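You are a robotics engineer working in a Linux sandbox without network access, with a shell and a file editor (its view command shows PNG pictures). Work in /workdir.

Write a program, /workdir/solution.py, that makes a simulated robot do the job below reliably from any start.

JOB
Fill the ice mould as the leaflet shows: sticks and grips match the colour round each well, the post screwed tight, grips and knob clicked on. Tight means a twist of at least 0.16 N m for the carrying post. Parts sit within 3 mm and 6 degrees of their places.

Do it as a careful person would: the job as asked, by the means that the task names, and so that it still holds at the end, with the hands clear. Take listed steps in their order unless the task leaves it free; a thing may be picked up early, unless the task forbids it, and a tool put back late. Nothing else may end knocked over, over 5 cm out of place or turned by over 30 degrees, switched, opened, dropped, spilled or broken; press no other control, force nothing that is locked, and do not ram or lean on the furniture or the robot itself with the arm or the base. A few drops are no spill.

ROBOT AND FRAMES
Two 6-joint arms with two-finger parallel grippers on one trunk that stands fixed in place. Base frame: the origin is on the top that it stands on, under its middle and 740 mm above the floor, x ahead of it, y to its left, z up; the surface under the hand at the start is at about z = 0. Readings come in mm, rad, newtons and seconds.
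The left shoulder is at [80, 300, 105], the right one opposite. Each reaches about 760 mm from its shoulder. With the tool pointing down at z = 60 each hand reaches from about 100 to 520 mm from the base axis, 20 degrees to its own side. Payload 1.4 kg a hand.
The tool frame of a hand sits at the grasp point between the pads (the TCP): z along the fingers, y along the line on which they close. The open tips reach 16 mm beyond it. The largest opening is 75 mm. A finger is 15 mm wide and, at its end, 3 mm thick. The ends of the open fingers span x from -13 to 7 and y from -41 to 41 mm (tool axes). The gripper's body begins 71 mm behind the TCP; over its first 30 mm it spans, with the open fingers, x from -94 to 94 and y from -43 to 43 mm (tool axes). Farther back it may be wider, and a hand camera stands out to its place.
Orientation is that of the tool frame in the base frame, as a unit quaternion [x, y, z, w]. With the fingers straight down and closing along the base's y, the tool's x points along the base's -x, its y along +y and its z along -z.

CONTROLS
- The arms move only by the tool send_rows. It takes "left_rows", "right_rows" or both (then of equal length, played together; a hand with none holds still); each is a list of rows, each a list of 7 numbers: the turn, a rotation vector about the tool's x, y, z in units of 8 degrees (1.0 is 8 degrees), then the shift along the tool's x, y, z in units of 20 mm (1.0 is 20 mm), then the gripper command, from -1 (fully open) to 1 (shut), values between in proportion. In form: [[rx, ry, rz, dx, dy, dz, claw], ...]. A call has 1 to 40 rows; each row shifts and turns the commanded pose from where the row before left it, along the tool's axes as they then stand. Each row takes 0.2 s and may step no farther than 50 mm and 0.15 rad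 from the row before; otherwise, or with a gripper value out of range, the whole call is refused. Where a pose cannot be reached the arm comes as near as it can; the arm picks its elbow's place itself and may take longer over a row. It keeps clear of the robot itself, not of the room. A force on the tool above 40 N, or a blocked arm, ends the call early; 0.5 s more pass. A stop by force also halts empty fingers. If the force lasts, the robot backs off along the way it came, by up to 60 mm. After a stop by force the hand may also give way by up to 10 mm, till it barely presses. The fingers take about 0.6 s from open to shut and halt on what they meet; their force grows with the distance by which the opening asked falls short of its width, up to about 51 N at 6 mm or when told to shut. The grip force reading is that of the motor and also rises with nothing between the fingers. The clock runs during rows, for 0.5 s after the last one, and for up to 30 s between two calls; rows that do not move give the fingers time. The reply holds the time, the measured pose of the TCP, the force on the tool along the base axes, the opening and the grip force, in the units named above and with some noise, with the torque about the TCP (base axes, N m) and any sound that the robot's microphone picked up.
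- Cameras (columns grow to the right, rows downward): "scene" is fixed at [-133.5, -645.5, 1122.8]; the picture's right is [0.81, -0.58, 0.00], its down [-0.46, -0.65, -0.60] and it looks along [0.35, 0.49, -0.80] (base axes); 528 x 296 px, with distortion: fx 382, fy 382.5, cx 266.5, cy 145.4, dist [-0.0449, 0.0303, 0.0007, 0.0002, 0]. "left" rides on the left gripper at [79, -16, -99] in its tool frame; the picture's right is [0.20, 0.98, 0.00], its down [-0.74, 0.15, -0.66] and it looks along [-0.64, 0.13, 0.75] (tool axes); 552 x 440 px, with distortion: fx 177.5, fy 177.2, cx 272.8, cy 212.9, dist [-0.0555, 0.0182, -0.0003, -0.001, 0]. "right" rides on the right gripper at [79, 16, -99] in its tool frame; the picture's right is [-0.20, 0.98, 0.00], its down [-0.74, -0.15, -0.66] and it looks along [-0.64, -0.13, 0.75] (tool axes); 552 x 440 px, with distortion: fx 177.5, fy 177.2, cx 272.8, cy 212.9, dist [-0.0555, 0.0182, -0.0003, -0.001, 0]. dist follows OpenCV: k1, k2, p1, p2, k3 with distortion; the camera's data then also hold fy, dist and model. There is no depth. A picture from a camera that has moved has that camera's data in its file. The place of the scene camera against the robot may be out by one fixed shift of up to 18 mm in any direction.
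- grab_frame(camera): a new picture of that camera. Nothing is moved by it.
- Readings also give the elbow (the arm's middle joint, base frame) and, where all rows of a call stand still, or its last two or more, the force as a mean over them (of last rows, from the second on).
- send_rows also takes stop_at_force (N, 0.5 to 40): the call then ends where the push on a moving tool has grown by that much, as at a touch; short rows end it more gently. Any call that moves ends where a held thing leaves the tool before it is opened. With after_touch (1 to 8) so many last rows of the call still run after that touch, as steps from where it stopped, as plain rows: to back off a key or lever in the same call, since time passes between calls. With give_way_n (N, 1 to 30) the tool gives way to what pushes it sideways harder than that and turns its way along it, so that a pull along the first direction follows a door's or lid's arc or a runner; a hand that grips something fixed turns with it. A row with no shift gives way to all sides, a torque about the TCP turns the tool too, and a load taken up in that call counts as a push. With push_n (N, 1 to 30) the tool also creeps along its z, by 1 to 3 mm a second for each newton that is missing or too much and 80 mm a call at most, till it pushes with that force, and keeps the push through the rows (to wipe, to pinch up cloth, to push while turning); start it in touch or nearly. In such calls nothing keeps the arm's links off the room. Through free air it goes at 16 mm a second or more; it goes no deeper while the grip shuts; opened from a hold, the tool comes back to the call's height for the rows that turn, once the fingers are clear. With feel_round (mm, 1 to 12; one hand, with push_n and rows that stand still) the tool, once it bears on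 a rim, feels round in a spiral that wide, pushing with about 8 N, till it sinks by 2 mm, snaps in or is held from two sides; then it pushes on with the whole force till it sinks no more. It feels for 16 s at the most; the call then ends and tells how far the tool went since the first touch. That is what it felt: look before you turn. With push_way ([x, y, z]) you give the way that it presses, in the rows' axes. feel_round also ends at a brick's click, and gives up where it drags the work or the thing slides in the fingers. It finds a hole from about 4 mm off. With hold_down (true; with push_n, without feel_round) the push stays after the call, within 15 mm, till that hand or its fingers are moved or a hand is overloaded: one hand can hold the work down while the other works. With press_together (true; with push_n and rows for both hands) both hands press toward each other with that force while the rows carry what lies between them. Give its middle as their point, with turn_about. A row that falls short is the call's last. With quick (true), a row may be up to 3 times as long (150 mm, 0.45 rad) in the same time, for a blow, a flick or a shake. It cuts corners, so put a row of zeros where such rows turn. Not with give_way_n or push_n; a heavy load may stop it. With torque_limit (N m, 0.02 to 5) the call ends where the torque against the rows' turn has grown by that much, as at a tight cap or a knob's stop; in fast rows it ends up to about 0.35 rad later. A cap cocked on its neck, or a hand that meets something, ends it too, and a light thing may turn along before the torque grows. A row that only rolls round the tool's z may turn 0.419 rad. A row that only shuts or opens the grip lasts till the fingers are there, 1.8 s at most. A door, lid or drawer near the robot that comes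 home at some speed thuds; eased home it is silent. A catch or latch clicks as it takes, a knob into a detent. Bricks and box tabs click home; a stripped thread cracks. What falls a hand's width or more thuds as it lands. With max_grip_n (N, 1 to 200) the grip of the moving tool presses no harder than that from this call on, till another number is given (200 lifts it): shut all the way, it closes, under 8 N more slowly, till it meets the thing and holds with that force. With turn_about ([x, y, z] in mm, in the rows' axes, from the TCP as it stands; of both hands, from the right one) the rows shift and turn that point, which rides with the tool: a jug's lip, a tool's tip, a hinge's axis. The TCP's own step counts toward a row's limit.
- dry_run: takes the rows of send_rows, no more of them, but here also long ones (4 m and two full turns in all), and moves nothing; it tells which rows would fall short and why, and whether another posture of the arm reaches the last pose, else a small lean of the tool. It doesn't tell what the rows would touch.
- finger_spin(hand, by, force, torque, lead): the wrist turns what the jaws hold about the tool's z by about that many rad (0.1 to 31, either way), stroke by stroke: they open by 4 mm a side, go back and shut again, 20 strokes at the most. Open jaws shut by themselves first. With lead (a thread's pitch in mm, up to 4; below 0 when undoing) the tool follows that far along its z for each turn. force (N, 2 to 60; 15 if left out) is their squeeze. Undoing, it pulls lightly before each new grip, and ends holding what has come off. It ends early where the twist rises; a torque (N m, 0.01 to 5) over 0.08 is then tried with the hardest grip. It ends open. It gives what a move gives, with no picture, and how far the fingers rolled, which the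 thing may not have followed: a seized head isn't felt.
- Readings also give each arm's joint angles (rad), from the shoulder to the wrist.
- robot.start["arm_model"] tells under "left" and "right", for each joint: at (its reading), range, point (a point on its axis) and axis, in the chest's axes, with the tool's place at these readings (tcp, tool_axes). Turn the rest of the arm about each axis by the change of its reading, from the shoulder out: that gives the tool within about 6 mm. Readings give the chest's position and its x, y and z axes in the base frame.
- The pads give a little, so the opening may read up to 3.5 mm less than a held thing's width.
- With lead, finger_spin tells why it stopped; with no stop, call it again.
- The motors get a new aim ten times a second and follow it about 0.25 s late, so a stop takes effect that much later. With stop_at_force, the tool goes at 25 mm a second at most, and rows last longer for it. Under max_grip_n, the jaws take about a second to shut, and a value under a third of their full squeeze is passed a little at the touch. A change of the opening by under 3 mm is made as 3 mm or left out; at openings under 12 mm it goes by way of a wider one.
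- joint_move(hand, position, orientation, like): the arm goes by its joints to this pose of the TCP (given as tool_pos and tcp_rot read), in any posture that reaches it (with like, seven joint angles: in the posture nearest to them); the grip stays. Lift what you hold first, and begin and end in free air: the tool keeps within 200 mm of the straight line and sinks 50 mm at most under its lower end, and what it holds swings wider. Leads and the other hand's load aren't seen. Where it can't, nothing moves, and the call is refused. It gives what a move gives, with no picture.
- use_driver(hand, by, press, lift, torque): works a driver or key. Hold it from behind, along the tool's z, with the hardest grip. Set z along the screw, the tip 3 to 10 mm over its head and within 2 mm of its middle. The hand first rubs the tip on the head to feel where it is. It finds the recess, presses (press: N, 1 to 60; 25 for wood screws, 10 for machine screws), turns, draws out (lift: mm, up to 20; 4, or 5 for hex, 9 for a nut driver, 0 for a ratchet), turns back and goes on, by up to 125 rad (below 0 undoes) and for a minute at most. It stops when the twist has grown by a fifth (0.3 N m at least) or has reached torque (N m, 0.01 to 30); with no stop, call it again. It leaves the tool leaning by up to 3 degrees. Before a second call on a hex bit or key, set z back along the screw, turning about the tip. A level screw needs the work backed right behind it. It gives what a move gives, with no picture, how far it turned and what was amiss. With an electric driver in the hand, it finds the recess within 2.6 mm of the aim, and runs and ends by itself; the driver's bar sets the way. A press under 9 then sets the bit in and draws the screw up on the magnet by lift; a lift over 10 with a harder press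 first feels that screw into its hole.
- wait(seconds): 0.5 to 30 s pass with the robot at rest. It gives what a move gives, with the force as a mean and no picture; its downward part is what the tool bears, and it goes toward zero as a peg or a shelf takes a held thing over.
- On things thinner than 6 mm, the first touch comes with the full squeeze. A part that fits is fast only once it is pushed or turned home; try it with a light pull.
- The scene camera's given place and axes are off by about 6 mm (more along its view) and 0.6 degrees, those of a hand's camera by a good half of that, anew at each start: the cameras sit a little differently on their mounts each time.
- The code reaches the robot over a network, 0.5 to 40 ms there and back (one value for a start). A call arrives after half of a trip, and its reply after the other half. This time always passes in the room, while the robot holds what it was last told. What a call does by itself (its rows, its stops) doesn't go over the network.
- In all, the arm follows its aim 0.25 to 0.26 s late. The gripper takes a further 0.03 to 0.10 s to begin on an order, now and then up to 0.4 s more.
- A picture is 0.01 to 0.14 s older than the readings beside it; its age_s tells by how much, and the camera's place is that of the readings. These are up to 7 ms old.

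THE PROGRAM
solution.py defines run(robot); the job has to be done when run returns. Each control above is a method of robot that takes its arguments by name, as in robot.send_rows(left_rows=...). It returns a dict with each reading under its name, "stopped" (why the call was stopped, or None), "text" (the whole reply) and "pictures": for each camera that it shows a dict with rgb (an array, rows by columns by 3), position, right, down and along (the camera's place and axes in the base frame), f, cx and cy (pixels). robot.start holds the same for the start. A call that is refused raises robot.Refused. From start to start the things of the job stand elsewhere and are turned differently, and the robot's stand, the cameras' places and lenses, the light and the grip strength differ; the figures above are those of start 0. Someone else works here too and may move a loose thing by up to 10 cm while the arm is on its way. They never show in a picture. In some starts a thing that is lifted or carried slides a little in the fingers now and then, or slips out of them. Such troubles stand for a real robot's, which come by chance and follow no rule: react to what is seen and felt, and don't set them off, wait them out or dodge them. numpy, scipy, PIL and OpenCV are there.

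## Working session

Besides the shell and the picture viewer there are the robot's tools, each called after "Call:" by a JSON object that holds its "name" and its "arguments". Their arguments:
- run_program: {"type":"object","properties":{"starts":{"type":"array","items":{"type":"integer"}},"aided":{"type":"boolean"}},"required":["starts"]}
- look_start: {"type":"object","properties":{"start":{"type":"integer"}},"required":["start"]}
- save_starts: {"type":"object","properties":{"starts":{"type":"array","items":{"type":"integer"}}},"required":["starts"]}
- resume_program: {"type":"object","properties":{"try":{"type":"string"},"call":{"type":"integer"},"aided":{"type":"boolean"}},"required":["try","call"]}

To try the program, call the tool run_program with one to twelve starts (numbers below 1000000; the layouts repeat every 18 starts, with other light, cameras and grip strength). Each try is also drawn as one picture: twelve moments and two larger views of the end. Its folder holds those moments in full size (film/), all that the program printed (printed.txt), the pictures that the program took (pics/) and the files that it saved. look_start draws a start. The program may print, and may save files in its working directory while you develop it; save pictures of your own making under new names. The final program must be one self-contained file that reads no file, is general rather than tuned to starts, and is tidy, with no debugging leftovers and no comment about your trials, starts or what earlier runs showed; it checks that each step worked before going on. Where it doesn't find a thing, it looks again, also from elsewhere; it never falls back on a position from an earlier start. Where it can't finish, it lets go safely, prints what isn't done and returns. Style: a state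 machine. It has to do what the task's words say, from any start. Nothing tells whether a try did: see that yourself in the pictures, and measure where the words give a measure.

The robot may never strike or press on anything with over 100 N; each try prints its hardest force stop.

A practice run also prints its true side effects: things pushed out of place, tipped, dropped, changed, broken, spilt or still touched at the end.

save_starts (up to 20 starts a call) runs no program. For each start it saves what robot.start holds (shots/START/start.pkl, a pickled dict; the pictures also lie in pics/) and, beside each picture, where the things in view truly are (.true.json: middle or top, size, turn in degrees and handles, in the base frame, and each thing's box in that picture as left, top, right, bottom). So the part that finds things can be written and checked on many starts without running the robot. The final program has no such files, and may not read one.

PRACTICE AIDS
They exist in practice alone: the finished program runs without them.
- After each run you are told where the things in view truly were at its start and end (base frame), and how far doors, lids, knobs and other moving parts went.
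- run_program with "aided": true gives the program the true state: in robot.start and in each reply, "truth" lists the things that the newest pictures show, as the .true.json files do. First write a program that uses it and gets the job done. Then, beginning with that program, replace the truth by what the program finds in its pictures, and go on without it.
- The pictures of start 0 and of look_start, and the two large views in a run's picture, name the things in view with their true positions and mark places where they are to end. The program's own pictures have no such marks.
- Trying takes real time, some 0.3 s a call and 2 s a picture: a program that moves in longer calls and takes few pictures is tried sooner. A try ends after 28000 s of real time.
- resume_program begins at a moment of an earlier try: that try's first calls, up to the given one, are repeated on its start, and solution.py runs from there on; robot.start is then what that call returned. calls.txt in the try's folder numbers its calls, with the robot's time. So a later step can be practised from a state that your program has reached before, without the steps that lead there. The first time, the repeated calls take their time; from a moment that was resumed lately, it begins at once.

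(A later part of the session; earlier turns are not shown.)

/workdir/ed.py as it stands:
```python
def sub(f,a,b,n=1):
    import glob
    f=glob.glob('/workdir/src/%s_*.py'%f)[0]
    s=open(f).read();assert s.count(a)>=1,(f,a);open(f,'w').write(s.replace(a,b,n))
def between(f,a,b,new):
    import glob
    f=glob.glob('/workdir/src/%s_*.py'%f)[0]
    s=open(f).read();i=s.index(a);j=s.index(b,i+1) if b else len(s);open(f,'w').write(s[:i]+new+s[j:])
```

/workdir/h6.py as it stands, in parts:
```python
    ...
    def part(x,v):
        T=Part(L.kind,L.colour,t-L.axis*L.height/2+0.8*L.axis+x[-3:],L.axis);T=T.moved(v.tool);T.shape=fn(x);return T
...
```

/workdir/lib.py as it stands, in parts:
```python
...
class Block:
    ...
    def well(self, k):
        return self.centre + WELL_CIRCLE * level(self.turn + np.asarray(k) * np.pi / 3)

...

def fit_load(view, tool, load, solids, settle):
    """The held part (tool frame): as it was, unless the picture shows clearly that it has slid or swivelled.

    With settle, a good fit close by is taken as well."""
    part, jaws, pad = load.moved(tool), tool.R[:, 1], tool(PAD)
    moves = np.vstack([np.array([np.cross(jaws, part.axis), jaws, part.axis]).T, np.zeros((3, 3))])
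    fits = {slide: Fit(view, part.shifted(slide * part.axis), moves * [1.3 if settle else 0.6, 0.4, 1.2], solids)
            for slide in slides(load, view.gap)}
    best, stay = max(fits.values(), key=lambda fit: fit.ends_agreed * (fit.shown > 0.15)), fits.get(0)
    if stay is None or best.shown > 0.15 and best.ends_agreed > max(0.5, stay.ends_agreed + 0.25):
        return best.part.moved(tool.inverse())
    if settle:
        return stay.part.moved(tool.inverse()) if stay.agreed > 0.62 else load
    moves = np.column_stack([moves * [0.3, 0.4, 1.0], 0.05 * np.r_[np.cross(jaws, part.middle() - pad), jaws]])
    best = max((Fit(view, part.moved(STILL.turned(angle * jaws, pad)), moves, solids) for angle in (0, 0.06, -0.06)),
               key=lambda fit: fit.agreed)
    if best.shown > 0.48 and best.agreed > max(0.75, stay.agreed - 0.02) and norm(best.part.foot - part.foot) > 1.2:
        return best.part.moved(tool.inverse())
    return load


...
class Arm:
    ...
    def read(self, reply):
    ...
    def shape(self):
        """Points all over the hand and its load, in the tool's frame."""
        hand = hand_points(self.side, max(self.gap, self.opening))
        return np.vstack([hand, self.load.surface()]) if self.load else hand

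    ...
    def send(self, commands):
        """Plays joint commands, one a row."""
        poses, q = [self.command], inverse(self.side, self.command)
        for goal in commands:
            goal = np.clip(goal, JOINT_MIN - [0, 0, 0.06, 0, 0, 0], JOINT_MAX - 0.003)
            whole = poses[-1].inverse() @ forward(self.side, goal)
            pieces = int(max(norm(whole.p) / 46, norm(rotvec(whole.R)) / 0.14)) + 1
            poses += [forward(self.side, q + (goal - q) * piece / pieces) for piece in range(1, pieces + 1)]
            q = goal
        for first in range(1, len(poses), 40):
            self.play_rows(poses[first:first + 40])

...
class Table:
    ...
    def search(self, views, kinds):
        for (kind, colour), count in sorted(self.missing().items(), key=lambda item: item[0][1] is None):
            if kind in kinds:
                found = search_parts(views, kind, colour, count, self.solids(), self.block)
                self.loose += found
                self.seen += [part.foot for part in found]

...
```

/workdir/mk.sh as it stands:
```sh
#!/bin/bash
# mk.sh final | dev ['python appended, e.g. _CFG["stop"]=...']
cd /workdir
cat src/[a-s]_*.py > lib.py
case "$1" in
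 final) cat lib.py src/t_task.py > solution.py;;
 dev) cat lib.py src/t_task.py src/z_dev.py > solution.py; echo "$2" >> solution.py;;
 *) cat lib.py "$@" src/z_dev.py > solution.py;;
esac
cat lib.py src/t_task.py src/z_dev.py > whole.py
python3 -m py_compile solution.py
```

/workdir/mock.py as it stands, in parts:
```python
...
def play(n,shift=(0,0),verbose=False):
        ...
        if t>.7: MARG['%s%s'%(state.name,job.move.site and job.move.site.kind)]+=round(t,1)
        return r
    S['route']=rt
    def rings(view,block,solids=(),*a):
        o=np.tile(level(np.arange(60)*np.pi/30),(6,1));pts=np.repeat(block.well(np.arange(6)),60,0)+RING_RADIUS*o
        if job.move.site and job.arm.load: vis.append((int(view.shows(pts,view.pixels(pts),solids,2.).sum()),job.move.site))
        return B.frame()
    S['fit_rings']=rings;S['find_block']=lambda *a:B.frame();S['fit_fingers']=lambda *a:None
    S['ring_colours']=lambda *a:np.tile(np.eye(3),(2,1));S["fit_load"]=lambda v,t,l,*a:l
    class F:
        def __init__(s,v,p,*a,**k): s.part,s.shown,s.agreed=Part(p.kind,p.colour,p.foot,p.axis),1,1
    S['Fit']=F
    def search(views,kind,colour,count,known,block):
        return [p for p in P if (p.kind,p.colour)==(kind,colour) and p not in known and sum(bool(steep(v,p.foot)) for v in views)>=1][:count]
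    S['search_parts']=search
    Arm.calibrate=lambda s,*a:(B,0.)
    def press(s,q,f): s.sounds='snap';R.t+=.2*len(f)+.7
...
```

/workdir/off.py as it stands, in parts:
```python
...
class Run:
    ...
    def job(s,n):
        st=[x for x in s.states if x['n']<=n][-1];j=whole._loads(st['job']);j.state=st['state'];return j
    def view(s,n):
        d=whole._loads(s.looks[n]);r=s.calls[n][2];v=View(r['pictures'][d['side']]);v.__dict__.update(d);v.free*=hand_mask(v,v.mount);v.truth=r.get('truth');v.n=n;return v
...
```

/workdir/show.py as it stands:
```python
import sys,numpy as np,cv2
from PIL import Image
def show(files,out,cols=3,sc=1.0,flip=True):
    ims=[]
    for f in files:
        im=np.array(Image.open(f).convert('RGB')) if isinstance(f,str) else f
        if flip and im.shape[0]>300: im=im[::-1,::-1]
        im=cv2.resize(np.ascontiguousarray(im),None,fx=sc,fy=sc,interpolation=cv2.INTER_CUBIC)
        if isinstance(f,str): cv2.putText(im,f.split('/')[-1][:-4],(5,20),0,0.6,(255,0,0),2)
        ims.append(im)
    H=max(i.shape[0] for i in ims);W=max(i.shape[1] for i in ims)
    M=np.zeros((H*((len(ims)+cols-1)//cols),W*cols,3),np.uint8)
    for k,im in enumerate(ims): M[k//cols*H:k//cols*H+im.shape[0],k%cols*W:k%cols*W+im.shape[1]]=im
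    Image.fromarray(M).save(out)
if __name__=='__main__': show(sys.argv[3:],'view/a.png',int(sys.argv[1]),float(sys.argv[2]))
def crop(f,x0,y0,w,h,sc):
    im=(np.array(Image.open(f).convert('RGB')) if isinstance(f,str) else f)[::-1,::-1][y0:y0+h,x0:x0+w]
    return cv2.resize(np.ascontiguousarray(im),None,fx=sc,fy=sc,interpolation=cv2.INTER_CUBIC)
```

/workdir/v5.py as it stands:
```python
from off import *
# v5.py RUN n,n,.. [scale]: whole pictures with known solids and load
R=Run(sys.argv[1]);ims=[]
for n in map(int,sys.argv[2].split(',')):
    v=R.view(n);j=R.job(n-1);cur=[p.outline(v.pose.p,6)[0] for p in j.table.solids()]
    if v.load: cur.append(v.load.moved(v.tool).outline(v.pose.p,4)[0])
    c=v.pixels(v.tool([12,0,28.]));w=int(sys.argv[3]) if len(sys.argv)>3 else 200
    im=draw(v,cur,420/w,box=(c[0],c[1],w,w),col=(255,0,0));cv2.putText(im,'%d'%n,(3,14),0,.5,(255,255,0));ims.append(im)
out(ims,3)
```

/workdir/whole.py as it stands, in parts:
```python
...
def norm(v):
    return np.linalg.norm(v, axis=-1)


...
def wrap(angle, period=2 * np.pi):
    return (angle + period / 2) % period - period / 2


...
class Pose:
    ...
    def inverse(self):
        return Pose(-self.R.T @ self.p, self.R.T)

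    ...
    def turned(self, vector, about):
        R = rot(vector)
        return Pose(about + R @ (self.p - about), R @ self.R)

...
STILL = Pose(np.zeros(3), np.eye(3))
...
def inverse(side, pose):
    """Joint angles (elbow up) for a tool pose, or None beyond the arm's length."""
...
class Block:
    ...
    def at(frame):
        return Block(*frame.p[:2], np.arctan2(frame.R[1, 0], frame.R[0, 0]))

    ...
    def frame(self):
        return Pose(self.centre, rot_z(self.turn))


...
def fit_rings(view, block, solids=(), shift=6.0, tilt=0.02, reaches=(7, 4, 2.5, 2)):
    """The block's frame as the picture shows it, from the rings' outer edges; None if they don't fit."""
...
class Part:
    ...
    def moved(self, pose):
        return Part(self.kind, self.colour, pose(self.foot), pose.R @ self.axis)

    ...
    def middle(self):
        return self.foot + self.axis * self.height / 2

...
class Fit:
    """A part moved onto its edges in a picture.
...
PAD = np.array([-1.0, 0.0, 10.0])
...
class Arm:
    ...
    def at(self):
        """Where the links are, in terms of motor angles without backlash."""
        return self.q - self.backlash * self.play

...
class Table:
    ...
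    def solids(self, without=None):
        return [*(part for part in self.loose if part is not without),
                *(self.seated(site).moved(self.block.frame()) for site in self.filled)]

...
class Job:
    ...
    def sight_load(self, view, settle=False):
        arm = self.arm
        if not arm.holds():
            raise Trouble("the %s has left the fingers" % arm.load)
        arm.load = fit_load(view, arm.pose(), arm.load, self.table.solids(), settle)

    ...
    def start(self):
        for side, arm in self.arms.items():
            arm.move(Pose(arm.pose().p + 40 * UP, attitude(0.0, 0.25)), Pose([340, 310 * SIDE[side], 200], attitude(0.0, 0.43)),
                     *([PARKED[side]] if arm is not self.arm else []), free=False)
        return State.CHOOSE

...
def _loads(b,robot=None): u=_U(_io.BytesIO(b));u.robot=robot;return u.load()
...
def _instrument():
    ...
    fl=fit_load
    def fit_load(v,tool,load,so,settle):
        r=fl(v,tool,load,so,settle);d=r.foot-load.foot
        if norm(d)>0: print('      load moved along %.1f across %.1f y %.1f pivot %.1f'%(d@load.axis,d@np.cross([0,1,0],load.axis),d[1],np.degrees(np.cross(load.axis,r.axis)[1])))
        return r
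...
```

```bash
cd /workdir && cat p1.py p4.py | head -80
```

```text
from off import *
import re
def pivot_fit(v,solids,sp=0.06,ss=1.0,sa=0.3,start=0.0):
    tool=v.tool;part=v.load.moved(tool);y=tool.R[:,1];pad=tool(PAD)
    if start: part=part.moved(Pose(np.zeros(3),np.eye(3)).turned(start*y,pad))
    mid=part.foot+part.axis*part.height/2
    cols=[np.r_[np.cross(y,mid-pad),y]*sp,np.r_[part.axis*ss,0,0,0],np.r_[np.cross(y,part.axis)*sa,0,0,0],np.r_[y*0.4,0,0,0]]
    f=Fit(v,part,np.array(cols).T,solids);L=f.part.moved(tool.inverse());l=v.load
    d=L.foot-l.foot
    return f,np.degrees(np.cross(l.axis,L.axis)[1]),d@l.axis,d@np.cross([0,1,0],l.axis),d[1]
if __name__=='__main__':
  for name in sys.argv[2:]:
    R=Run(name)
    for n in R.looks:
        d=whole._loads(R.looks[n])
        if not d['load'] or d['load'].kind!=sys.argv[1]: continue
        v=R.view(n);j=R.job(n-1);f,a,al,ac,y=pivot_fit(v,j.table.solids())
        print(name[-2:],n,j.state,d['load'],'agreed %.2f shown %.2f pivot %.1f along %.1f across %.1f y %.1f'%(f.agreed,f.shown,a,al,ac,y))
import pickle,numpy as np
R=pickle.load(open('/tmp/pa.pkl','rb'))+pickle.load(open('/tmp/pb.pkl','rb'))
def mk(c,m,lo):
    def rule(stay,sl):
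        b=max(sl,key=lambda f:f[c]*(f[1]>.15));return b if b[1]>.15 and b[c]>max(lo,stay[c]+m) else None
    return rule
for a in((0,.1,.6),(0,.2,.6),(3,.1,.6),(3,.2,.6),(3,.3,.6),(3,.2,.7),(3,.3,.7),(3,.25,.5),(3,.4,.5)):
    line='%-16s'%(a,);rule=mk(*a)
    for kind in('post','tube','stick','grip','knob'):
        r=[x for x in R if x[2]==kind];res=[]
        for s in range(4):
            bad=0
            for x in r:
                o=x[5];i=5+s;b=rule(o[i],[o[i-k] for k in(1,2,3,4,-1)]);e=3.5*s if b is None else b[2]
                bad+=int(abs(e)>3.3)
            res.append(bad if s==0 else round(100*bad/len(r)))
        line+=' | %s %s'%(kind[:2],res)
    print(line)
for kind in('post','tube','stick','grip','knob'):
    O=np.array([x[5] for x in R if x[2]==kind]);print(kind,'ends',np.median(O[:,:,3],0).round(2),'p5 at 0',np.percentile(O[:,5,3],5).round(2),'final',np.median(O[:,:,2],0).round(1))
```

```bash
cd /workdir && cat > r2.py <<'E'
from off import *
import whole
rows=[]
for d in sorted(glob.glob('runs/02[123]_*'))[int(sys.argv[1])::2]:
    R=Run(d.split('/')[1]);first=None
    for n in sorted(R.looks):
        dd=whole._loads(R.looks[n]);load=dd['load']
        if not load: first=None;continue
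        j=R.job(n-1)
        if j.state=='PICK': first=None;continue
        if j.state not in('ALIGN','LOWER'): continue
        if first is None: first=load
        if load.kind!='post' and n%3: continue
        v=R.view(n);tool=v.tool;solids=j.table.solids();part,jaws,pad=first.moved(tool),tool.R[:,1],tool(PAD)
        moves=np.vstack([np.array([np.cross(jaws,part.axis),jaws,part.axis]).T,np.zeros((3,3))])
        stay=Fit(v,part,moves*[.6,.4,1.2],solids)
        mv=np.column_stack([moves*[0.3,0.4,1.0],0.05*np.r_[np.cross(jaws,part.middle()-pad),jaws]])
        fs=[Fit(v,part.moved(STILL.turned(a*jaws,pad)),mv,solids) for a in(0,.06,-.06)]
        err=None
        fr=fit_rings(v,j.table.block,solids+[part],3.0,0.008)
        if v.truth and fr is not None and load.kind!='grip':
            b=[t for t in v.truth if 'block' in t['name']];L=[t for t in v.truth if load.kind in t['name']]
            if b and L:
                B=Block.at(fr);tb=Block(*b[0]['centre'][:2],B.turn+wrap(np.radians(b[0]['yaw']+120)-B.turn,np.pi/3));G=fr@tb.frame().inverse()
                t=min(L,key=lambda t:norm(G(np.array(t['centre'],float))-part.middle()));c=G(np.array(t['centre'],float))
                if norm(c-part.middle())<15: err=(c,t['tilt'])
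        ac=np.cross(jaws,part.axis)
        f=lambda p:(np.degrees(np.cross(part.axis,p.axis)@jaws),(p.foot-part.foot)@ac,(p.foot-part.foot)@part.axis,(p.middle()-part.middle())@ac)
        rows.append(dict(run=d[5:],n=n,kind=load.kind,state=j.state,att=j.attempts,stay=(stay.agreed,stay.ends_agreed,stay.shown),fs=[(x.agreed,x.ends_agreed,x.shown,*f(x.part)) for x in fs],true=None if err is None else ((err[0]-part.middle())@ac,err[1])))
pickle.dump(rows,open('/tmp/sw%s.pkl'%sys.argv[1],'wb'))
E
(OMP_NUM_THREADS=1 python3 r2.py 0 & OMP_NUM_THREADS=1 python3 r2.py 1; wait) 2>&1 | tail; cat > r3.py <<'E'
import pickle,numpy as np
np.set_printoptions(precision=2,suppress=True,linewidth=200)
R=pickle.load(open('/tmp/sw0.pkl','rb'))+pickle.load(open('/tmp/sw1.pkl','rb'))
for k in('post','tube','stick','grip','knob'):
    for contact in(0,1):
        r=[x for x in R if x['kind']==k and (x['att']>0 or x['state']=='LOWER')==contact]
        b=np.array([max(x['fs']) for x in r]);s=np.array([x['stay'] for x in r]);ok=(b[:,2]>.48)&(b[:,0]>np.maximum(.75,s[:,0]-.02))&(abs(b[:,4])>1.2)
        t=np.array([x['true'][0] if x['true'] else np.nan for x in r])
        print(k,'contact',contact,len(r),'taken',ok.sum(),'>2.5',(ok&(abs(b[:,4])>2.5)).sum(),'true across pct',np.nanpercentile(t,[0,5,50,95,100]) if k!='grip' else '')
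        for x,bb,o in zip(r,b,ok):
            if o and abs(bb[4])>2.5: print('     ',x['run'],x['n'],x['att'],'stay',np.array(x['stay'][:2]),'best',bb[:2],'piv,foot,along,mid',bb[3:],'true mid,tilt',x['true'] and np.round(x['true'],1))
E
python3 r3.py | cut -c1-170
```

```text
post contact 0 74 taken 11 >2.5 5 true across pct [-3.37 -3.32 -0.25  1.04  1.44]
      023_start106 77 0 stay [0.74 0.62] best [0.75 0.56] piv,foot,along,mid [-2.58  3.97  1.93  1.41] true mid,tilt None
      023_start106 101 0 stay [0.75 0.62] best [0.81 0.66] piv,foot,along,mid [-3.54  5.61 -0.47  2.09] true mid,tilt None
      023_start106 107 0 stay [0.76 0.6 ] best [0.88 0.77] piv,foot,along,mid [-3.67  5.78 -0.42  2.13] true mid,tilt None
      023_start106 109 0 stay [0.65 0.51] best [0.76 0.64] piv,foot,along,mid [-3.77  5.96 -0.46  2.2 ] true mid,tilt None
      023_start106 111 0 stay [0.65 0.47] best [0.79 0.69] piv,foot,along,mid [-3.85  6.09 -0.44  2.27] true mid,tilt None
post contact 1 153 taken 57 >2.5 27 true across pct [-3.66 -2.77  0.17  3.19  3.57]
      022_start37 100 2 stay [0.75 0.72] best [0.76 0.69] piv,foot,along,mid [-1.82  2.82 -0.35  1.01] true mid,tilt [0.8 0. ]
      022_start37 102 2 stay [0.74 0.7 ] best [0.75 0.56] piv,foot,along,mid [-1.69  2.6   0.09  0.92] true mid,tilt [1.9 0. ]
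      022_start46 87 1 stay [0.73 0.72] best [0.83 0.77] piv,foot,along,mid [-1.72  2.65  0.04  0.94] true mid,tilt [0. 0.]
      022_start46 92 1 stay [0.71 0.72] best [0.82 0.75] piv,foot,along,mid [-1.72  2.66  0.11  0.96] true mid,tilt [0.2 1. ]
      023_start106 113 0 stay [0.62 0.53] best [0.76 0.69] piv,foot,along,mid [-3.74  5.88 -0.5   2.17] true mid,tilt None
      023_start106 117 1 stay [0.76 0.74] best [0.77 0.55] piv,foot,along,mid [-4.47  7.16 -0.34  2.71] true mid,tilt None
      023_start108 84 0 stay [0.68 0.61] best [0.78 0.8 ] piv,foot,along,mid [ 2.03 -3.09 -0.35 -1.07] true mid,tilt None
      022_start45 109 1 stay [0.48 0.59] best [0.84 0.81] piv,foot,along,mid [-8.34 12.75  0.09  4.45] true mid,tilt None
      022_start48 91 1 stay [0.76 0.78] best [0.77 0.58] piv,foot,along,mid [-1.99  3.17  0.34  1.19] true mid,tilt [0.8 1. ]
      022_start48 101 2 stay [0.66 0.74] best [0.77 0.73] piv,foot,along,mid [-3.65  5.68  0.26  2.05] true mid,tilt [2.9 1. ]
      022_start48 104 2 stay [0.69 0.71] best [0.81 0.84] piv,foot,along,mid [-1.84  2.86 -0.34  1.03] true mid,tilt [3.3 1. ]
      022_start48 106 2 stay [0.68 0.78] best [0.78 0.8 ] piv,foot,along,mid [-3.34  5.23 -0.03  1.91] true mid,tilt [3.3 1. ]
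      022_start48 108 2 stay [0.62 0.72] best [0.78 0.79] piv,foot,along,mid [-2.33  3.58 -0.15  1.27] true mid,tilt [3.3 1. ]
      022_start48 113 2 stay [0.71 0.81] best [0.81 0.85] piv,foot,along,mid [-2.94  4.58 -0.2   1.65] true mid,tilt [3.4 0. ]
      022_start48 115 2 stay [0.63 0.74] best [0.78 0.81] piv,foot,along,mid [-2.73  4.24 -0.22  1.53] true mid,tilt [3.2 0. ]
      022_start48 117 3 stay [0.66 0.72] best [0.79 0.73] piv,foot,along,mid [-2.8   4.31  0.12  1.52] true mid,tilt [3. 0.]
      022_start48 119 3 stay [0.68 0.76] best [0.77 0.79] piv,foot,along,mid [-1.91  2.92 -0.3   1.03] true mid,tilt [3.2 1. ]
      022_start48 123 3 stay [0.54 0.62] best [0.78 0.86] piv,foot,along,mid [-4.54  7.02  0.11  2.5 ] true mid,tilt [3.3 0. ]
      022_start50 80 0 stay [0.76 0.69] best [0.77 0.77] piv,foot,along,mid [ 2.82 -4.26 -0.29 -1.45] true mid,tilt [-1.  0.]
      022_start50 85 1 stay [0.76 0.66] best [0.82 0.8 ] piv,foot,along,mid [ 1.79 -2.55 -0.07 -0.77] true mid,tilt [-2.1  1. ]
      022_start50 87 1 stay [0.75 0.62] best [0.77 0.75] piv,foot,along,mid [ 1.92 -2.76 -0.08 -0.86] true mid,tilt [-2.2  0. ]
      022_start50 99 2 stay [0.7  0.53] best [0.78 0.72] piv,foot,along,mid [ 3.89 -5.74  0.04 -1.86] true mid,tilt [-3.4  1. ]
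      022_start50 101 2 stay [0.68 0.47] best [0.79 0.65] piv,foot,along,mid [ 2.99 -4.6  -0.84 -1.62] true mid,tilt [-2.8  1. ]
      022_start50 103 3 stay [0.68 0.43] best [0.8  0.58] piv,foot,along,mid [ 3.17 -4.86 -0.78 -1.71] true mid,tilt [-3.7  1. ]
      022_start50 105 3 stay [0.72 0.56] best [0.79 0.63] piv,foot,along,mid [ 3.13 -4.8  -0.75 -1.68] true mid,tilt [-3.1  1. ]
      022_start50 109 3 stay [0.72 0.42] best [0.77 0.74] piv,foot,along,mid [ 4.44 -6.57  0.04 -2.16] true mid,tilt [-3.5  0. ]
      022_start53 98 2 stay [0.71 0.79] best [0.75 0.67] piv,foot,along,mid [-2.08  3.23  0.46  1.16] true mid,tilt [2.4 2. ]
tube contact 0 170 taken 0 >2.5 0 true across pct [-1.6  -0.72  0.22  1.1   1.97]
tube contact 1 97 taken 0 >2.5 0 true across pct [-1.21 -0.67  0.02  1.1   1.4 ]
stick contact 0 161 taken 7 >2.5 2 true across pct [-6.23 -3.57 -0.78  1.11  1.48]
      021_start14 189 0 stay [0.83 0.58] best [0.85 0.68] piv,foot,along,mid [ 3.8  -3.55  2.56 -1.51] true mid,tilt [-6.2  1. ]
      021_start3 156 0 stay [0.85 0.55] best [0.95 0.92] piv,foot,along,mid [-3.13  2.9   0.51  1.22] true mid,tilt [0.3 0. ]
stick contact 1 68 taken 3 >2.5 2 true across pct [-6.94 -4.26 -1.33  0.75  0.96]
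      021_start14 198 1 stay [0.82 0.56] best [0.85 0.68] piv,foot,along,mid [ 3.59 -3.39  2.48 -1.47] true mid,tilt [-6.  0.]
      021_start14 201 2 stay [0.83 0.59] best [0.85 0.69] piv,foot,along,mid [ 4.16 -3.87  2.41 -1.64] true mid,tilt [-6.9  1. ]
grip contact 0 143 taken 5 >2.5 2 true across pct 
      023_start100 462 0 stay [0.97 0.94] best [0.99 0.97] piv,foot,along,mid [-3.69  2.93 -0.19  1.35] true mid,tilt None
      021_start16 435 0 stay [0.58 0.67] best [0.76 0.81] piv,foot,along,mid [ 9.74 -7.61  1.7  -3.44] true mid,tilt None
grip contact 1 596 taken 31 >2.5 10 true across pct 
      021_start11 297 0 stay [0.68 0.61] best [0.89 0.72] piv,foot,along,mid [ 9.41 -7.43  0.29 -3.41] true mid,tilt None
      021_start12 537 0 stay [0.91 0.9 ] best [0.93 0.97] piv,foot,along,mid [ 3.66 -2.78  0.51 -1.21] true mid,tilt None
      021_start12 549 0 stay [0.87 0.93] best [0.95 0.97] piv,foot,along,mid [ 4.   -2.98  0.83 -1.27] true mid,tilt None
      021_start12 555 0 stay [0.84 0.87] best [0.84 0.84] piv,foot,along,mid [ 3.31 -2.52  0.57 -1.11] true mid,tilt None
      021_start12 564 0 stay [0.67 0.53] best [0.78 0.69] piv,foot,along,mid [ 6.26 -4.94  1.19 -2.27] true mid,tilt None
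      021_start12 570 0 stay [0.84 0.85] best [0.92 0.82] piv,foot,along,mid [ 6.   -4.73 -0.1  -2.16] true mid,tilt None
      021_start16 390 0 stay [0.69 0.77] best [0.82 0.82] piv,foot,along,mid [ 8.71 -6.85  1.46 -3.13] true mid,tilt None
      021_start16 426 0 stay [0.67 0.49] best [0.77 0.69] piv,foot,along,mid [ 6.88 -5.52  0.77 -2.58] true mid,tilt None
      021_start16 441 0 stay [0.68 0.37] best [0.77 0.76] piv,foot,along,mid [10.9  -8.48  1.98 -3.82] true mid,tilt None
      021_start5 417 0 stay [0.84 0.58] best [0.89 0.84] piv,foot,along,mid [ 6.43 -5.08  0.72 -2.33] true mid,tilt None
knob contact 0 22 taken 0 >2.5 0 true across pct [-1.16 -1.11 -0.5   0.16  0.52]
knob contact 1 41 taken 0 >2.5 0 true across pct [-1.35 -1.15 -0.32  0.6   0.93]
```

```bash
cd /workdir && for s in 101 104 106 109; do echo == $s; grep -B7 -A5 -E "^(PICK|ALIGN): the (tube|green)" runs/023_start$s/log.txt | cut -c1-150; done; grep -c dry_run runs/023*/calls.txt | tr '\n' ' '
```

```text
== 101
      #134 jaws (0,) gap 26.9 moved [0.93 0.07 0.26] F [-3.7 -1.1 -0.1] T [-0.11 -0.12  0.18]
      #135 follow* err [ 0.88 -0.02  4.42] rot 26 F [5.8 5.7 9.3] T [-0.17  0.33  0.35] gap 26.9
      #136 follow* err [0.86 0.12 4.24] rot 38 F [ 2.9  4.1 10.5] T [-0.04  0.35  0.43] gap 26.9
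      #137 jaws (44,) gap 43.7 moved [-0.26 -2.27 -5.66] F [ 0.4 -0.4  2.9] T [-0.03  0.16  0.12]
      #139 follow* err [-0.08 -0.15  0.51] rot 6 F [-6.6 -5.6 -5.8] T [ 0.11 -0.06 -0.1 ] gap 43.7
#144 t=277 PICK left tube at [213.45 278.42   4.4 ] -> Site(kind='tube', well=5) merit 15 lean 18
      fit[pick] tube shown 1.00 agreed 0.12 moved [3.7  2.77 0.79]
PICK: the tube stands a little aside
#147 t=281 RECOVER 
      #148 follow* err [ 0.86 -0.03 -1.  ] rot 3 F [-3.6 -0.8 -5.8] T [-0.01 -0.15  0.05] gap 48.0
      #149 jaws (48,) gap 48.0 moved [-0.26  0.25  0.09] F [-3.7 -1.2 -5.6] T [-0.06 -0.11  0.05]
#152 t=284 PICK left tube at [218.68 249.13   5.67] -> Site(kind='tube', well=5) merit 15 lean 18
      fit[pick] tube shown 0.79 agreed 0.94 moved [ 0.08 -0.71  0.13]
== 104
      #228 follow* err [0.14 0.   0.31] rot 3 F [-0.3 -1.1 -3.2] T [-0.09 -0.11  0.07] gap 32.0
      load moved along 0.1 across -0.4 y -0.4 pivot -0.0
      load [13.02 -0.51 40.  ] [-0.43  0.   -0.9 ]
#229 t=364 CARRY 
#231 t=370 ALIGN 
      load moved along -4.2 across -1.0 y -0.3 pivot 0.0
      #232 sight dblock [ 0.4   2.28 -0.19] tilt [-1. -3.] offset [-1.46 -1.58 16.3 ]
ALIGN: the tube has slid in the fingers
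#232 t=370 RECOVER 
      #233 follow* err [-0.46 -0.14  0.83] rot 1 F [-10.   10.1  -4.7] T [-0.09 -0.1   0.  ] gap 32.0
      #234 follow* err [ 2.22 -2.81  5.83] rot 22 F [-4.3  2.7  0.1] T [-0.11 -0.1   0.  ] gap 32.0
#235 t=374 CARRY 
      #237 follow err [-4.71  5.69 -9.96] rot 34 F [ 3.1 -1.8 -2.1] T [ 0.04  0.12 -0.08] gap 32.0
== 106
      #536 follow* err [ 1.4  -0.49  1.4 ] rot 4 F [-11.6  -7.6  -7.4] T [ 0.11 -0.05 -0.07] gap 32.2
#536 t=731 CHECK 
      #537 sight dblock [0.19 0.96 1.  ] tilt [-3.  2.] 
      fit[check] purple grip shown 0.70 agreed 0.89 moved [-0.01 -0.02  2.51]
#539 t=731 PICK right green grip at [ 289.31 -261.57    4.22] -> Site(kind='grip', well=1) merit 17 lean 26
      fit[pick] green grip shown 1.00 agreed 0.88 moved [ 0.83 -0.25  1.06]
      fit[review] green grip shown 0.81 agreed 0.15 moved [ 5.41 -1.37  0.63]
PICK: the green grip isn't where it was
#542 t=736 RECOVER 
      #543 follow* err [ 0.84 -0.86  0.3 ] rot 5 F [-5.4  1.2 -5.3] T [ 0.07 -0.12 -0.07] gap 32.2
      #544 jaws (40,) gap 40.0 moved [-0.58 -0.56  0.03] F [-3.3  1.5 -4.2] T [ 0.02 -0.14 -0.08]
#544 t=740 SURVEY 
      purple grip [ 350.93 -336.69    4.16]
== 109
      #473 jaws (48,) gap 48.2 moved [-0.31 -0.25 -1.44] F [-0.2  2.   2.7] T [ 0.01  0.19 -0.02]
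      #474 follow* err [-0.05 -0.73 -0.24] rot 2 F [-8.9  9.  -3.9] T [-0.07 -0.06  0.01] gap 48.2
#474 t=374 CHECK 
      #475 sight dblock [0.83 0.27 0.24] tilt [7. 1.] 
      fit[check] tube shown 0.85 agreed 0.90 moved [-1.51  0.06  0.25]
#479 t=374 PICK left tube at [243.01 206.98   5.11] -> Site(kind='tube', well=3) merit 16 lean 26
      fit[pick] tube shown 1.00 agreed 0.08 moved [-10.51  -0.47  -0.95]
PICK: the tube isn't where it was
#482 t=379 RECOVER 
      #483 follow* err [ 1.43 -0.16  0.69] rot 5 F [-3.6  0.7 -4.9] T [-0.09 -0.15  0.06] gap 48.2
      #484 jaws (48,) gap 48.2 moved [-0.33  0.21 -0.04] F [-2.6  0.8 -4.8] T [-0.08 -0.11  0.08]
#484 t=382 SURVEY 
      purple stick [379.39 206.93   3.77]
runs/023_start100/calls.txt:46 runs/023_start101/calls.txt:21 runs/023_start102/calls.txt:41 runs/023_start103/calls.txt:39 runs/023_start104/calls.txt:5 runs/023_start105/calls.txt:49 runs/023_start106/calls.txt:17 runs/023_start107/calls.txt:22 runs/023_start108/calls.txt:26 runs/023_start109/calls.txt:283 runs/023_start110/calls.txt:116 runs/023_start111/calls.txt:27 
```

```bash
cd /workdir && for s in 101 106 109; do echo == $s; grep -v "^      cal" runs/023_start$s/log.txt | awk '/SURVEY/{p=1;print;next} /^#/{p=0} p&&/\[/&&!/fit|follow/{printf "%s;",$0}' | tr -s ' ' | cut -c1-700; done; OMP_NUM_THREADS=1 python3 v5.py 023_start104 229,232,235,238 110; cp view/a.png view/b.png; OMP_NUM_THREADS=1 python3 v5.py 023_start106 542 440;  cp view/a.png view/c.png; OMP_NUM_THREADS=1 python3 v5.py 023_start109 482 440; cp view/a.png view/d.png;  OMP_NUM_THREADS=1 python3 v5.py 023_start101 147 440; python3 -c "
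import cv2,numpy as np
I=[cv2.imread('/workdir/view/%s.png'%k) for k in 'bcda'];h=I[1].shape[0]
top=I[0];print([i.shape for i in I])
bot=np.hstack([i[:420,:420] for i in I[1:]]);cv2.imwrite('/workdir/view/a.png',np.vstack([top[:,:1260],bot]))"
```

```text
== 101
#26 t=38 SURVEY 
 orange stick [405.77 125.47 3.91]; orange stick [349.3 275.82 4.02]; purple stick [347.86 200.85 4.09]; purple stick [408.1 199.85 3.9 ]; green stick [408.92 274.74 4.31]; green stick [346.38 126.1 4.11]; tube [273.97 277.79 4.59]; tube [271.29 126.35 4.05]; tube [213.45 278.42 4.4 ]; tube [211.6 127.48 3.78]; tube [272.37 202.14 5.34]; tube [212.63 202.93 6.19];#58 t=88 SURVEY 
 orange stick [405.77 125.47 3.91]; orange stick [349.3 275.82 4.02]; purple stick [347.86 200.85 4.09]; purple stick [408.1 199.85 3.9 ]; green stick [408.92 274.74 4.31]; green stick [346.38 126.1 4.11]; tube [273.97 277.79 4.59]; tube [271.29 126.35 4.05]; tube [213.45 278.42 4.4 ]; tube [211.6 127.48 3.78]; tube [272.37 202.14 5.34]; tube [212.63 202.93 6.19]; orange grip [ 265.71 -252.2 4.08]; orange grip [ 207.05 -403.06 4.1 ]; purple grip [ 266.82 -403.57 4.01]; purple grip [ 205.74 -252.74 3.99]; green grip [ 266.24 -327.67 3.91]; green grip [ 206.27 -328.54 3.57]; knob [ 387.51 -372.4 4.2 ]; post [ 385.42 -276.12 3.89];
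== 106
#26 t=37 SURVEY 
 purple stick [408.47 279.26 4.03]; purple stick [469.1 275.29 3.61]; green stick [473.24 350.22 4.34]; green stick [402.85 203.87 4.41]; orange stick [412.8 354.04 4.27]; orange stick [463.48 200.29 4.15]; tube [337.81 360.34 3.45]; tube [277.1 362.61 6.27]; tube [332.51 283.62 5.36]; tube [327.8 208.64 5.07]; tube [272.58 287.58 6.23]; tube [267.83 213.24 5.75];#58 t=86 SURVEY 
 purple stick [408.47 279.26 4.03]; purple stick [469.1 275.29 3.61]; green stick [473.24 350.22 4.34]; green stick [402.85 203.87 4.41]; orange stick [412.8 354.04 4.27]; orange stick [463.48 200.29 4.15]; tube [337.81 360.34 3.45]; tube [277.1 362.61 6.27]; tube [332.51 283.62 5.36]; tube [327.8 208.64 5.07]; tube [272.58 287.58 6.23]; tube [267.83 213.24 5.75]; purple grip [ 350.93 -336.69 4.16]; purple grip [ 288.11 -185.22 3.75]; green grip [ 349.59 -261.02 4.33]; green grip [ 289.31 -261.57 4.22]; orange grip [ 348.46 -186.12 4.35]; orange grip [ 290.8 -338.16 4.26]; post [ 470.32 -207.78 3.01]; knob [ 471.19 -305. 4.46];#544 t=740 SURVEY 
 purple grip [ 350.93 -336.69 4.16]; green grip [ 289.31 -261.57 4.22]; orange grip [ 348.46 -186.12 4.35]; orange grip [ 290.8 -338.16 4.26]; knob [ 471.19 -305. 4.46]; green grip [ 430.22 -230.97 3.71];
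== 109
#26 t=37 SURVEY 
 purple stick [379.39 206.93 3.77]; purple stick [319.88 207.45 4.23]; green stick [378.16 281.63 4.85]; green stick [318.09 132.16 4.55]; orange stick [377.61 132.36 4.59]; orange stick [319.85 282.66 4.36]; tube [243.13 281.82 5.83]; tube [183.22 132.38 5.74]; tube [243.47 131.43 3.83]; tube [243.01 206.98 5.11]; tube [183.06 281.52 6.43]; tube [182.66 206.6 6.02];#61 t=90 SURVEY 
 purple stick [379.39 206.93 3.77]; purple stick [319.88 207.45 4.23]; green stick [378.16 281.63 4.85]; green stick [318.09 132.16 4.55]; orange stick [377.61 132.36 4.59]; orange stick [319.85 282.66 4.36]; tube [243.13 281.82 5.83]; tube [183.22 132.38 5.74]; tube [243.47 131.43 3.83]; tube [243.01 206.98 5.11]; tube [183.06 281.52 6.43]; tube [182.66 206.6 6.02]; purple grip [ 245.67 -412.13 3.78]; purple grip [ 193.21 -258.29 3.84]; green grip [ 189.48 -333.49 4.02]; green grip [ 249.36 -336.66 4. ]; orange grip [ 253.06 -261.55 4.2 ]; orange grip [ 185.37 -409.39 3.47]; post [ 370.83 -292.24 4.14]; knob [ 367.28 -387.8 3.98];#484 t=382 SURVEY 
 purple stick [379.39 206.93 3.77]; purple stick [319.88 207.45 4.23]; green stick [378.16 281.63 4.85]; green stick [318.09 132.16 4.55]; orange stick [377.61 132.36 4.59]; orange stick [319.85 282.66 4.36]; tube [183.22 132.38 5.74]; tube [243.47 131.43 3.83]; purple grip [ 245.67 -412.13 3.78]; purple grip [ 193.21 -258.29 3.84]; green grip [ 189.48 -333.49 4.02]; green grip [ 249.36 -336.66 4. ]; orange grip [ 253.06 -261.55 4.2 ]; orange grip [ 185.37 -409.39 3.47]; knob [ 367.28 -387.8 3.98]; tube [284.21 257.97 4.75];
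[(840, 1260, 3), (420, 1260, 3), (420, 1260, 3), (420, 1260, 3)]
```

View /workdir/view/a.png

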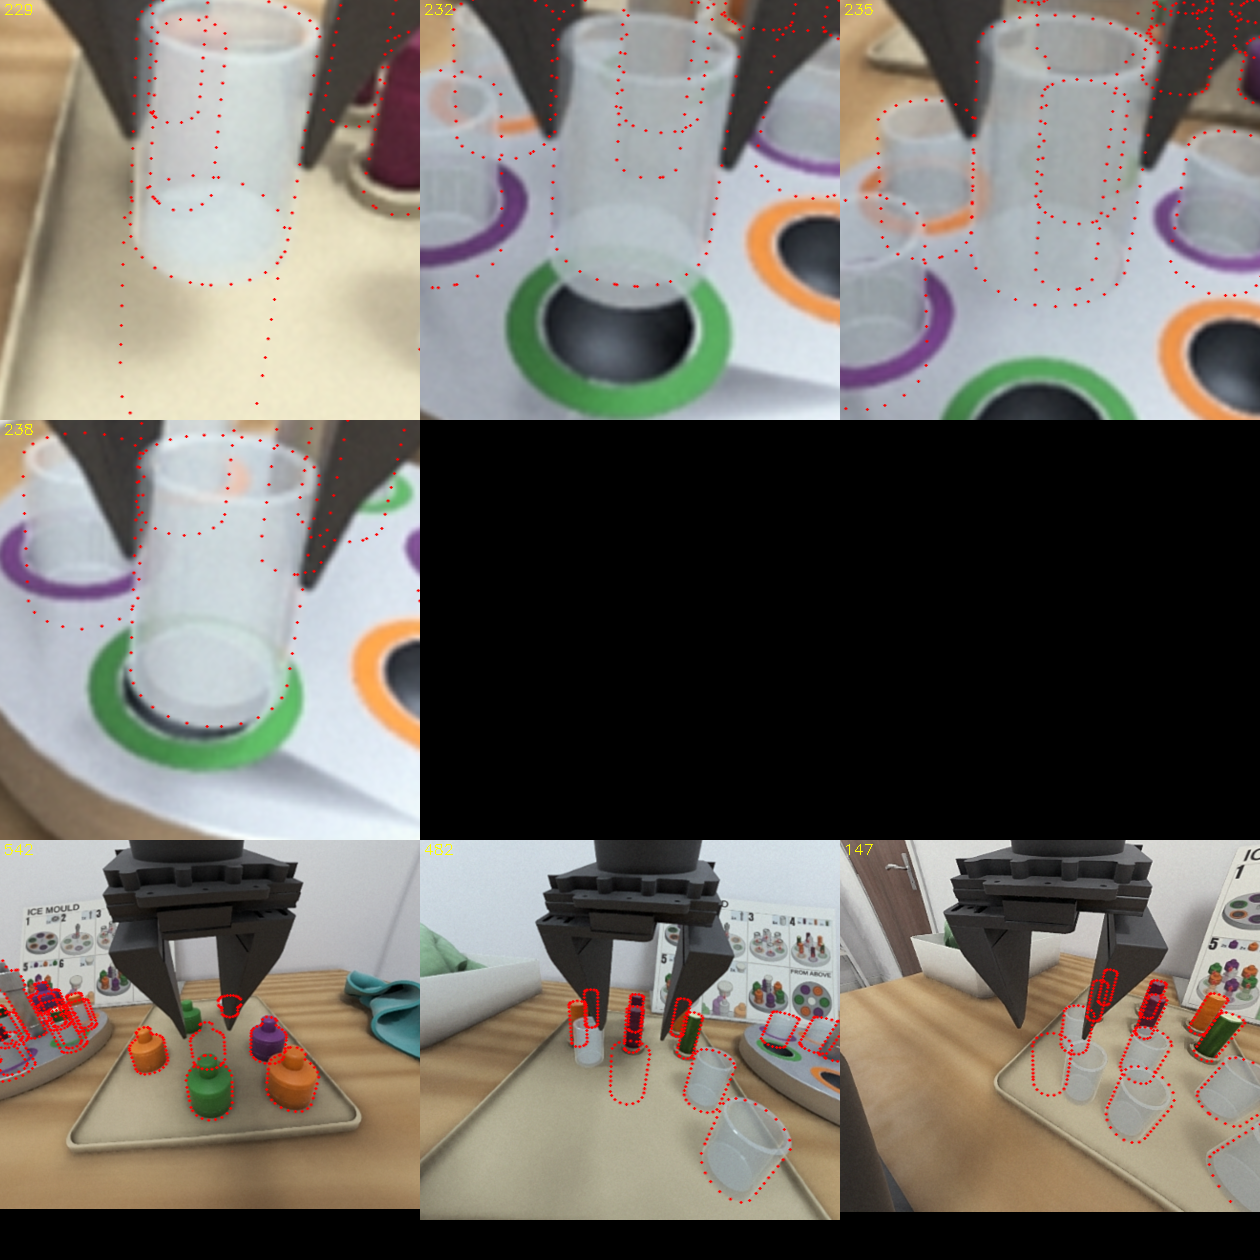

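```bash
cd /workdir && head -c 1500 runs/023_start100/printed.txt; echo; cat > ver.py <<'E'
"""ver.py RUNPREFIX: twist, clicks, sounds, retries of each try"""
import sys,glob,re
for d in sorted(glob.glob('runs/%s*/log.txt'%sys.argv[1]),key=lambda d:int(re.search(r'start(\d+)',d)[1])):
    L=open(d).read();sc=L[L.rfind(' SCREW'):];sc=sc[:re.search(r'\n#\d+ t=\S+ [A-Z]',sc).start()] if re.search(r'\n#\d+ t=\S+ [A-Z]',sc) else sc
    T=[float(re.search(r'T \[(.*?)\]',l)[1].split()[2]) for l in sc[sc.rfind('jaws (0,)'):].split('\n') if 'T [' in l]
    sounds=re.findall(r"heard: ([^']*)",L)
    P=re.findall(r'press (\S+) .*snap',L)
    print(d[5:-8],'strokes',sc.count('jaws (0, 12)'),'tighten',sc.count('jaws (0,)'),'Tz',T[:-2],'| sounds',{s:sounds.count(s) for s in set(sounds)},'rock',L.count('ROCK'),'align',L.count(' ALIGN'),'troubles',L.count(' RECOVER'),'checks',L.count('fit[check]'))
E
python3 ver.py 023
```

```text
The mould is filled.
real 1448 s, cpu 42 s, 592 calls, sim 758 s

023_start100 strokes 8 tighten 1 Tz [0.16, 0.37] | sounds {'snap': 7} rock 2 align 20 troubles 0 checks 20
023_start101 strokes 7 tighten 1 Tz [0.18, 0.35, 0.43] | sounds {'snap': 7} rock 4 align 21 troubles 1 checks 21
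023_start102 strokes 8 tighten 1 Tz [0.14, 0.29, 0.39] | sounds {'snap': 7} rock 2 align 20 troubles 0 checks 20
023_start103 strokes 7 tighten 1 Tz [0.19, 0.32, -0.02] | sounds {'snap': 7} rock 4 align 20 troubles 0 checks 20
023_start104 strokes 7 tighten 1 Tz [0.17, 0.3, 0.38] | sounds {'snap': 7} rock 6 align 21 troubles 1 checks 20
023_start105 strokes 8 tighten 1 Tz [0.17, 0.35, 0.4] | sounds {'snap': 7} rock 3 align 20 troubles 0 checks 20
023_start106 strokes 13 tighten 1 Tz [0.22, 0.31, 0.27, 0.38] | sounds {'snap': 7} rock 5 align 24 troubles 4 checks 24
023_start107 strokes 9 tighten 1 Tz [0.17, 0.38, 0.09] | sounds {'snap': 7} rock 6 align 20 troubles 0 checks 20
023_start108 strokes 9 tighten 1 Tz [0.11, 0.31, 0.36] | sounds {'snap': 7} rock 0 align 20 troubles 0 checks 20
023_start109 strokes 8 tighten 1 Tz [0.19, 0.4] | sounds {'snap': 7} rock 9 align 21 troubles 1 checks 22
023_start110 strokes 8 tighten 1 Tz [0.15, 0.32, 0.42] | sounds {'snap': 7} rock 4 align 20 troubles 0 checks 20
023_start111 strokes 11 tighten 1 Tz [0.1, 0.39] | sounds {'snap': 7} rock 6 align 20 troubles 0 checks 21
```

```bash
cd /workdir && cat > ed1.py <<'E'
from ed import *
sub('c','''def fit_load(view, tool, load, solids, settle):
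    """The held part (tool frame): as it was, unless the picture shows clearly that it has slid or swivelled.

    With settle, a good fit close by is taken as well."""
''','''def fit_load(view, tool, load, solids, settle, knocked):
    """The held part (tool frame): as it was, unless the picture shows clearly that it has slid or swivelled.

    With settle, a good fit close by is taken as well; a part that has been knocked is readily believed to have swivelled."""
''')
sub('c','''    if best.shown > 0.48 and best.agreed > max(0.75, stay.agreed - 0.02) and norm(best.part.foot - part.foot) > 1.2:
''','''    needed = max(0.75, stay.agreed + (-0.02 if knocked else 0.2))
    if best.shown > 0.48 and best.agreed > needed and norm(best.part.foot - part.foot) > 1.2:
''')
sub('t','self.table.solids(), settle)','self.table.solids(), settle, knocked=self.attempts > 0)')
sub('z','def fit_load(v,tool,load,so,settle):\n        r=fl(v,tool,load,so,settle)','def fit_load(v,tool,load,so,settle,knocked):\n        r=fl(v,tool,load,so,settle,knocked)')
sub('e','''        poses, q = [self.command], inverse(self.side, self.command)
''','''        poses, q = [self.command], inverse(self.side, self.command)
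        q = self.q if q is None else q
''')
E
python3 ed1.py && sed -i 's/lambda v,t,l,\*a:l/lambda v,t,l,*a,**k:l/' mock.py && ./mk.sh dev '_CFG["stop"]=lambda j,s:j.robot.t>1500 or j.troubles>10' && OMP_NUM_THREADS=1 timeout 500 python3 mock.py 3 2>&1 | tail -3 | cut -c1-100
```

```text
3 (0, 0) sim 674 cpu 6 calls 274 pics 163 dry 19 margins {} minvis [(91, 'stick', 5), (91, 'grip', 0
    poRNone:18/21 tuL5:15/17 tuL4:17/13 tuL0:16/13 tuL3:17/25 tuL1:17/25 tuL2:18/25 stL5:18/21 stL4:
{'START': [0.0, 6.8], 'CHOOSE': [0.4, 15.4], 'CALIBRATE': [0.6, 58.6], 'SURVEY': [0.6, 14.0], 'LINK'
```

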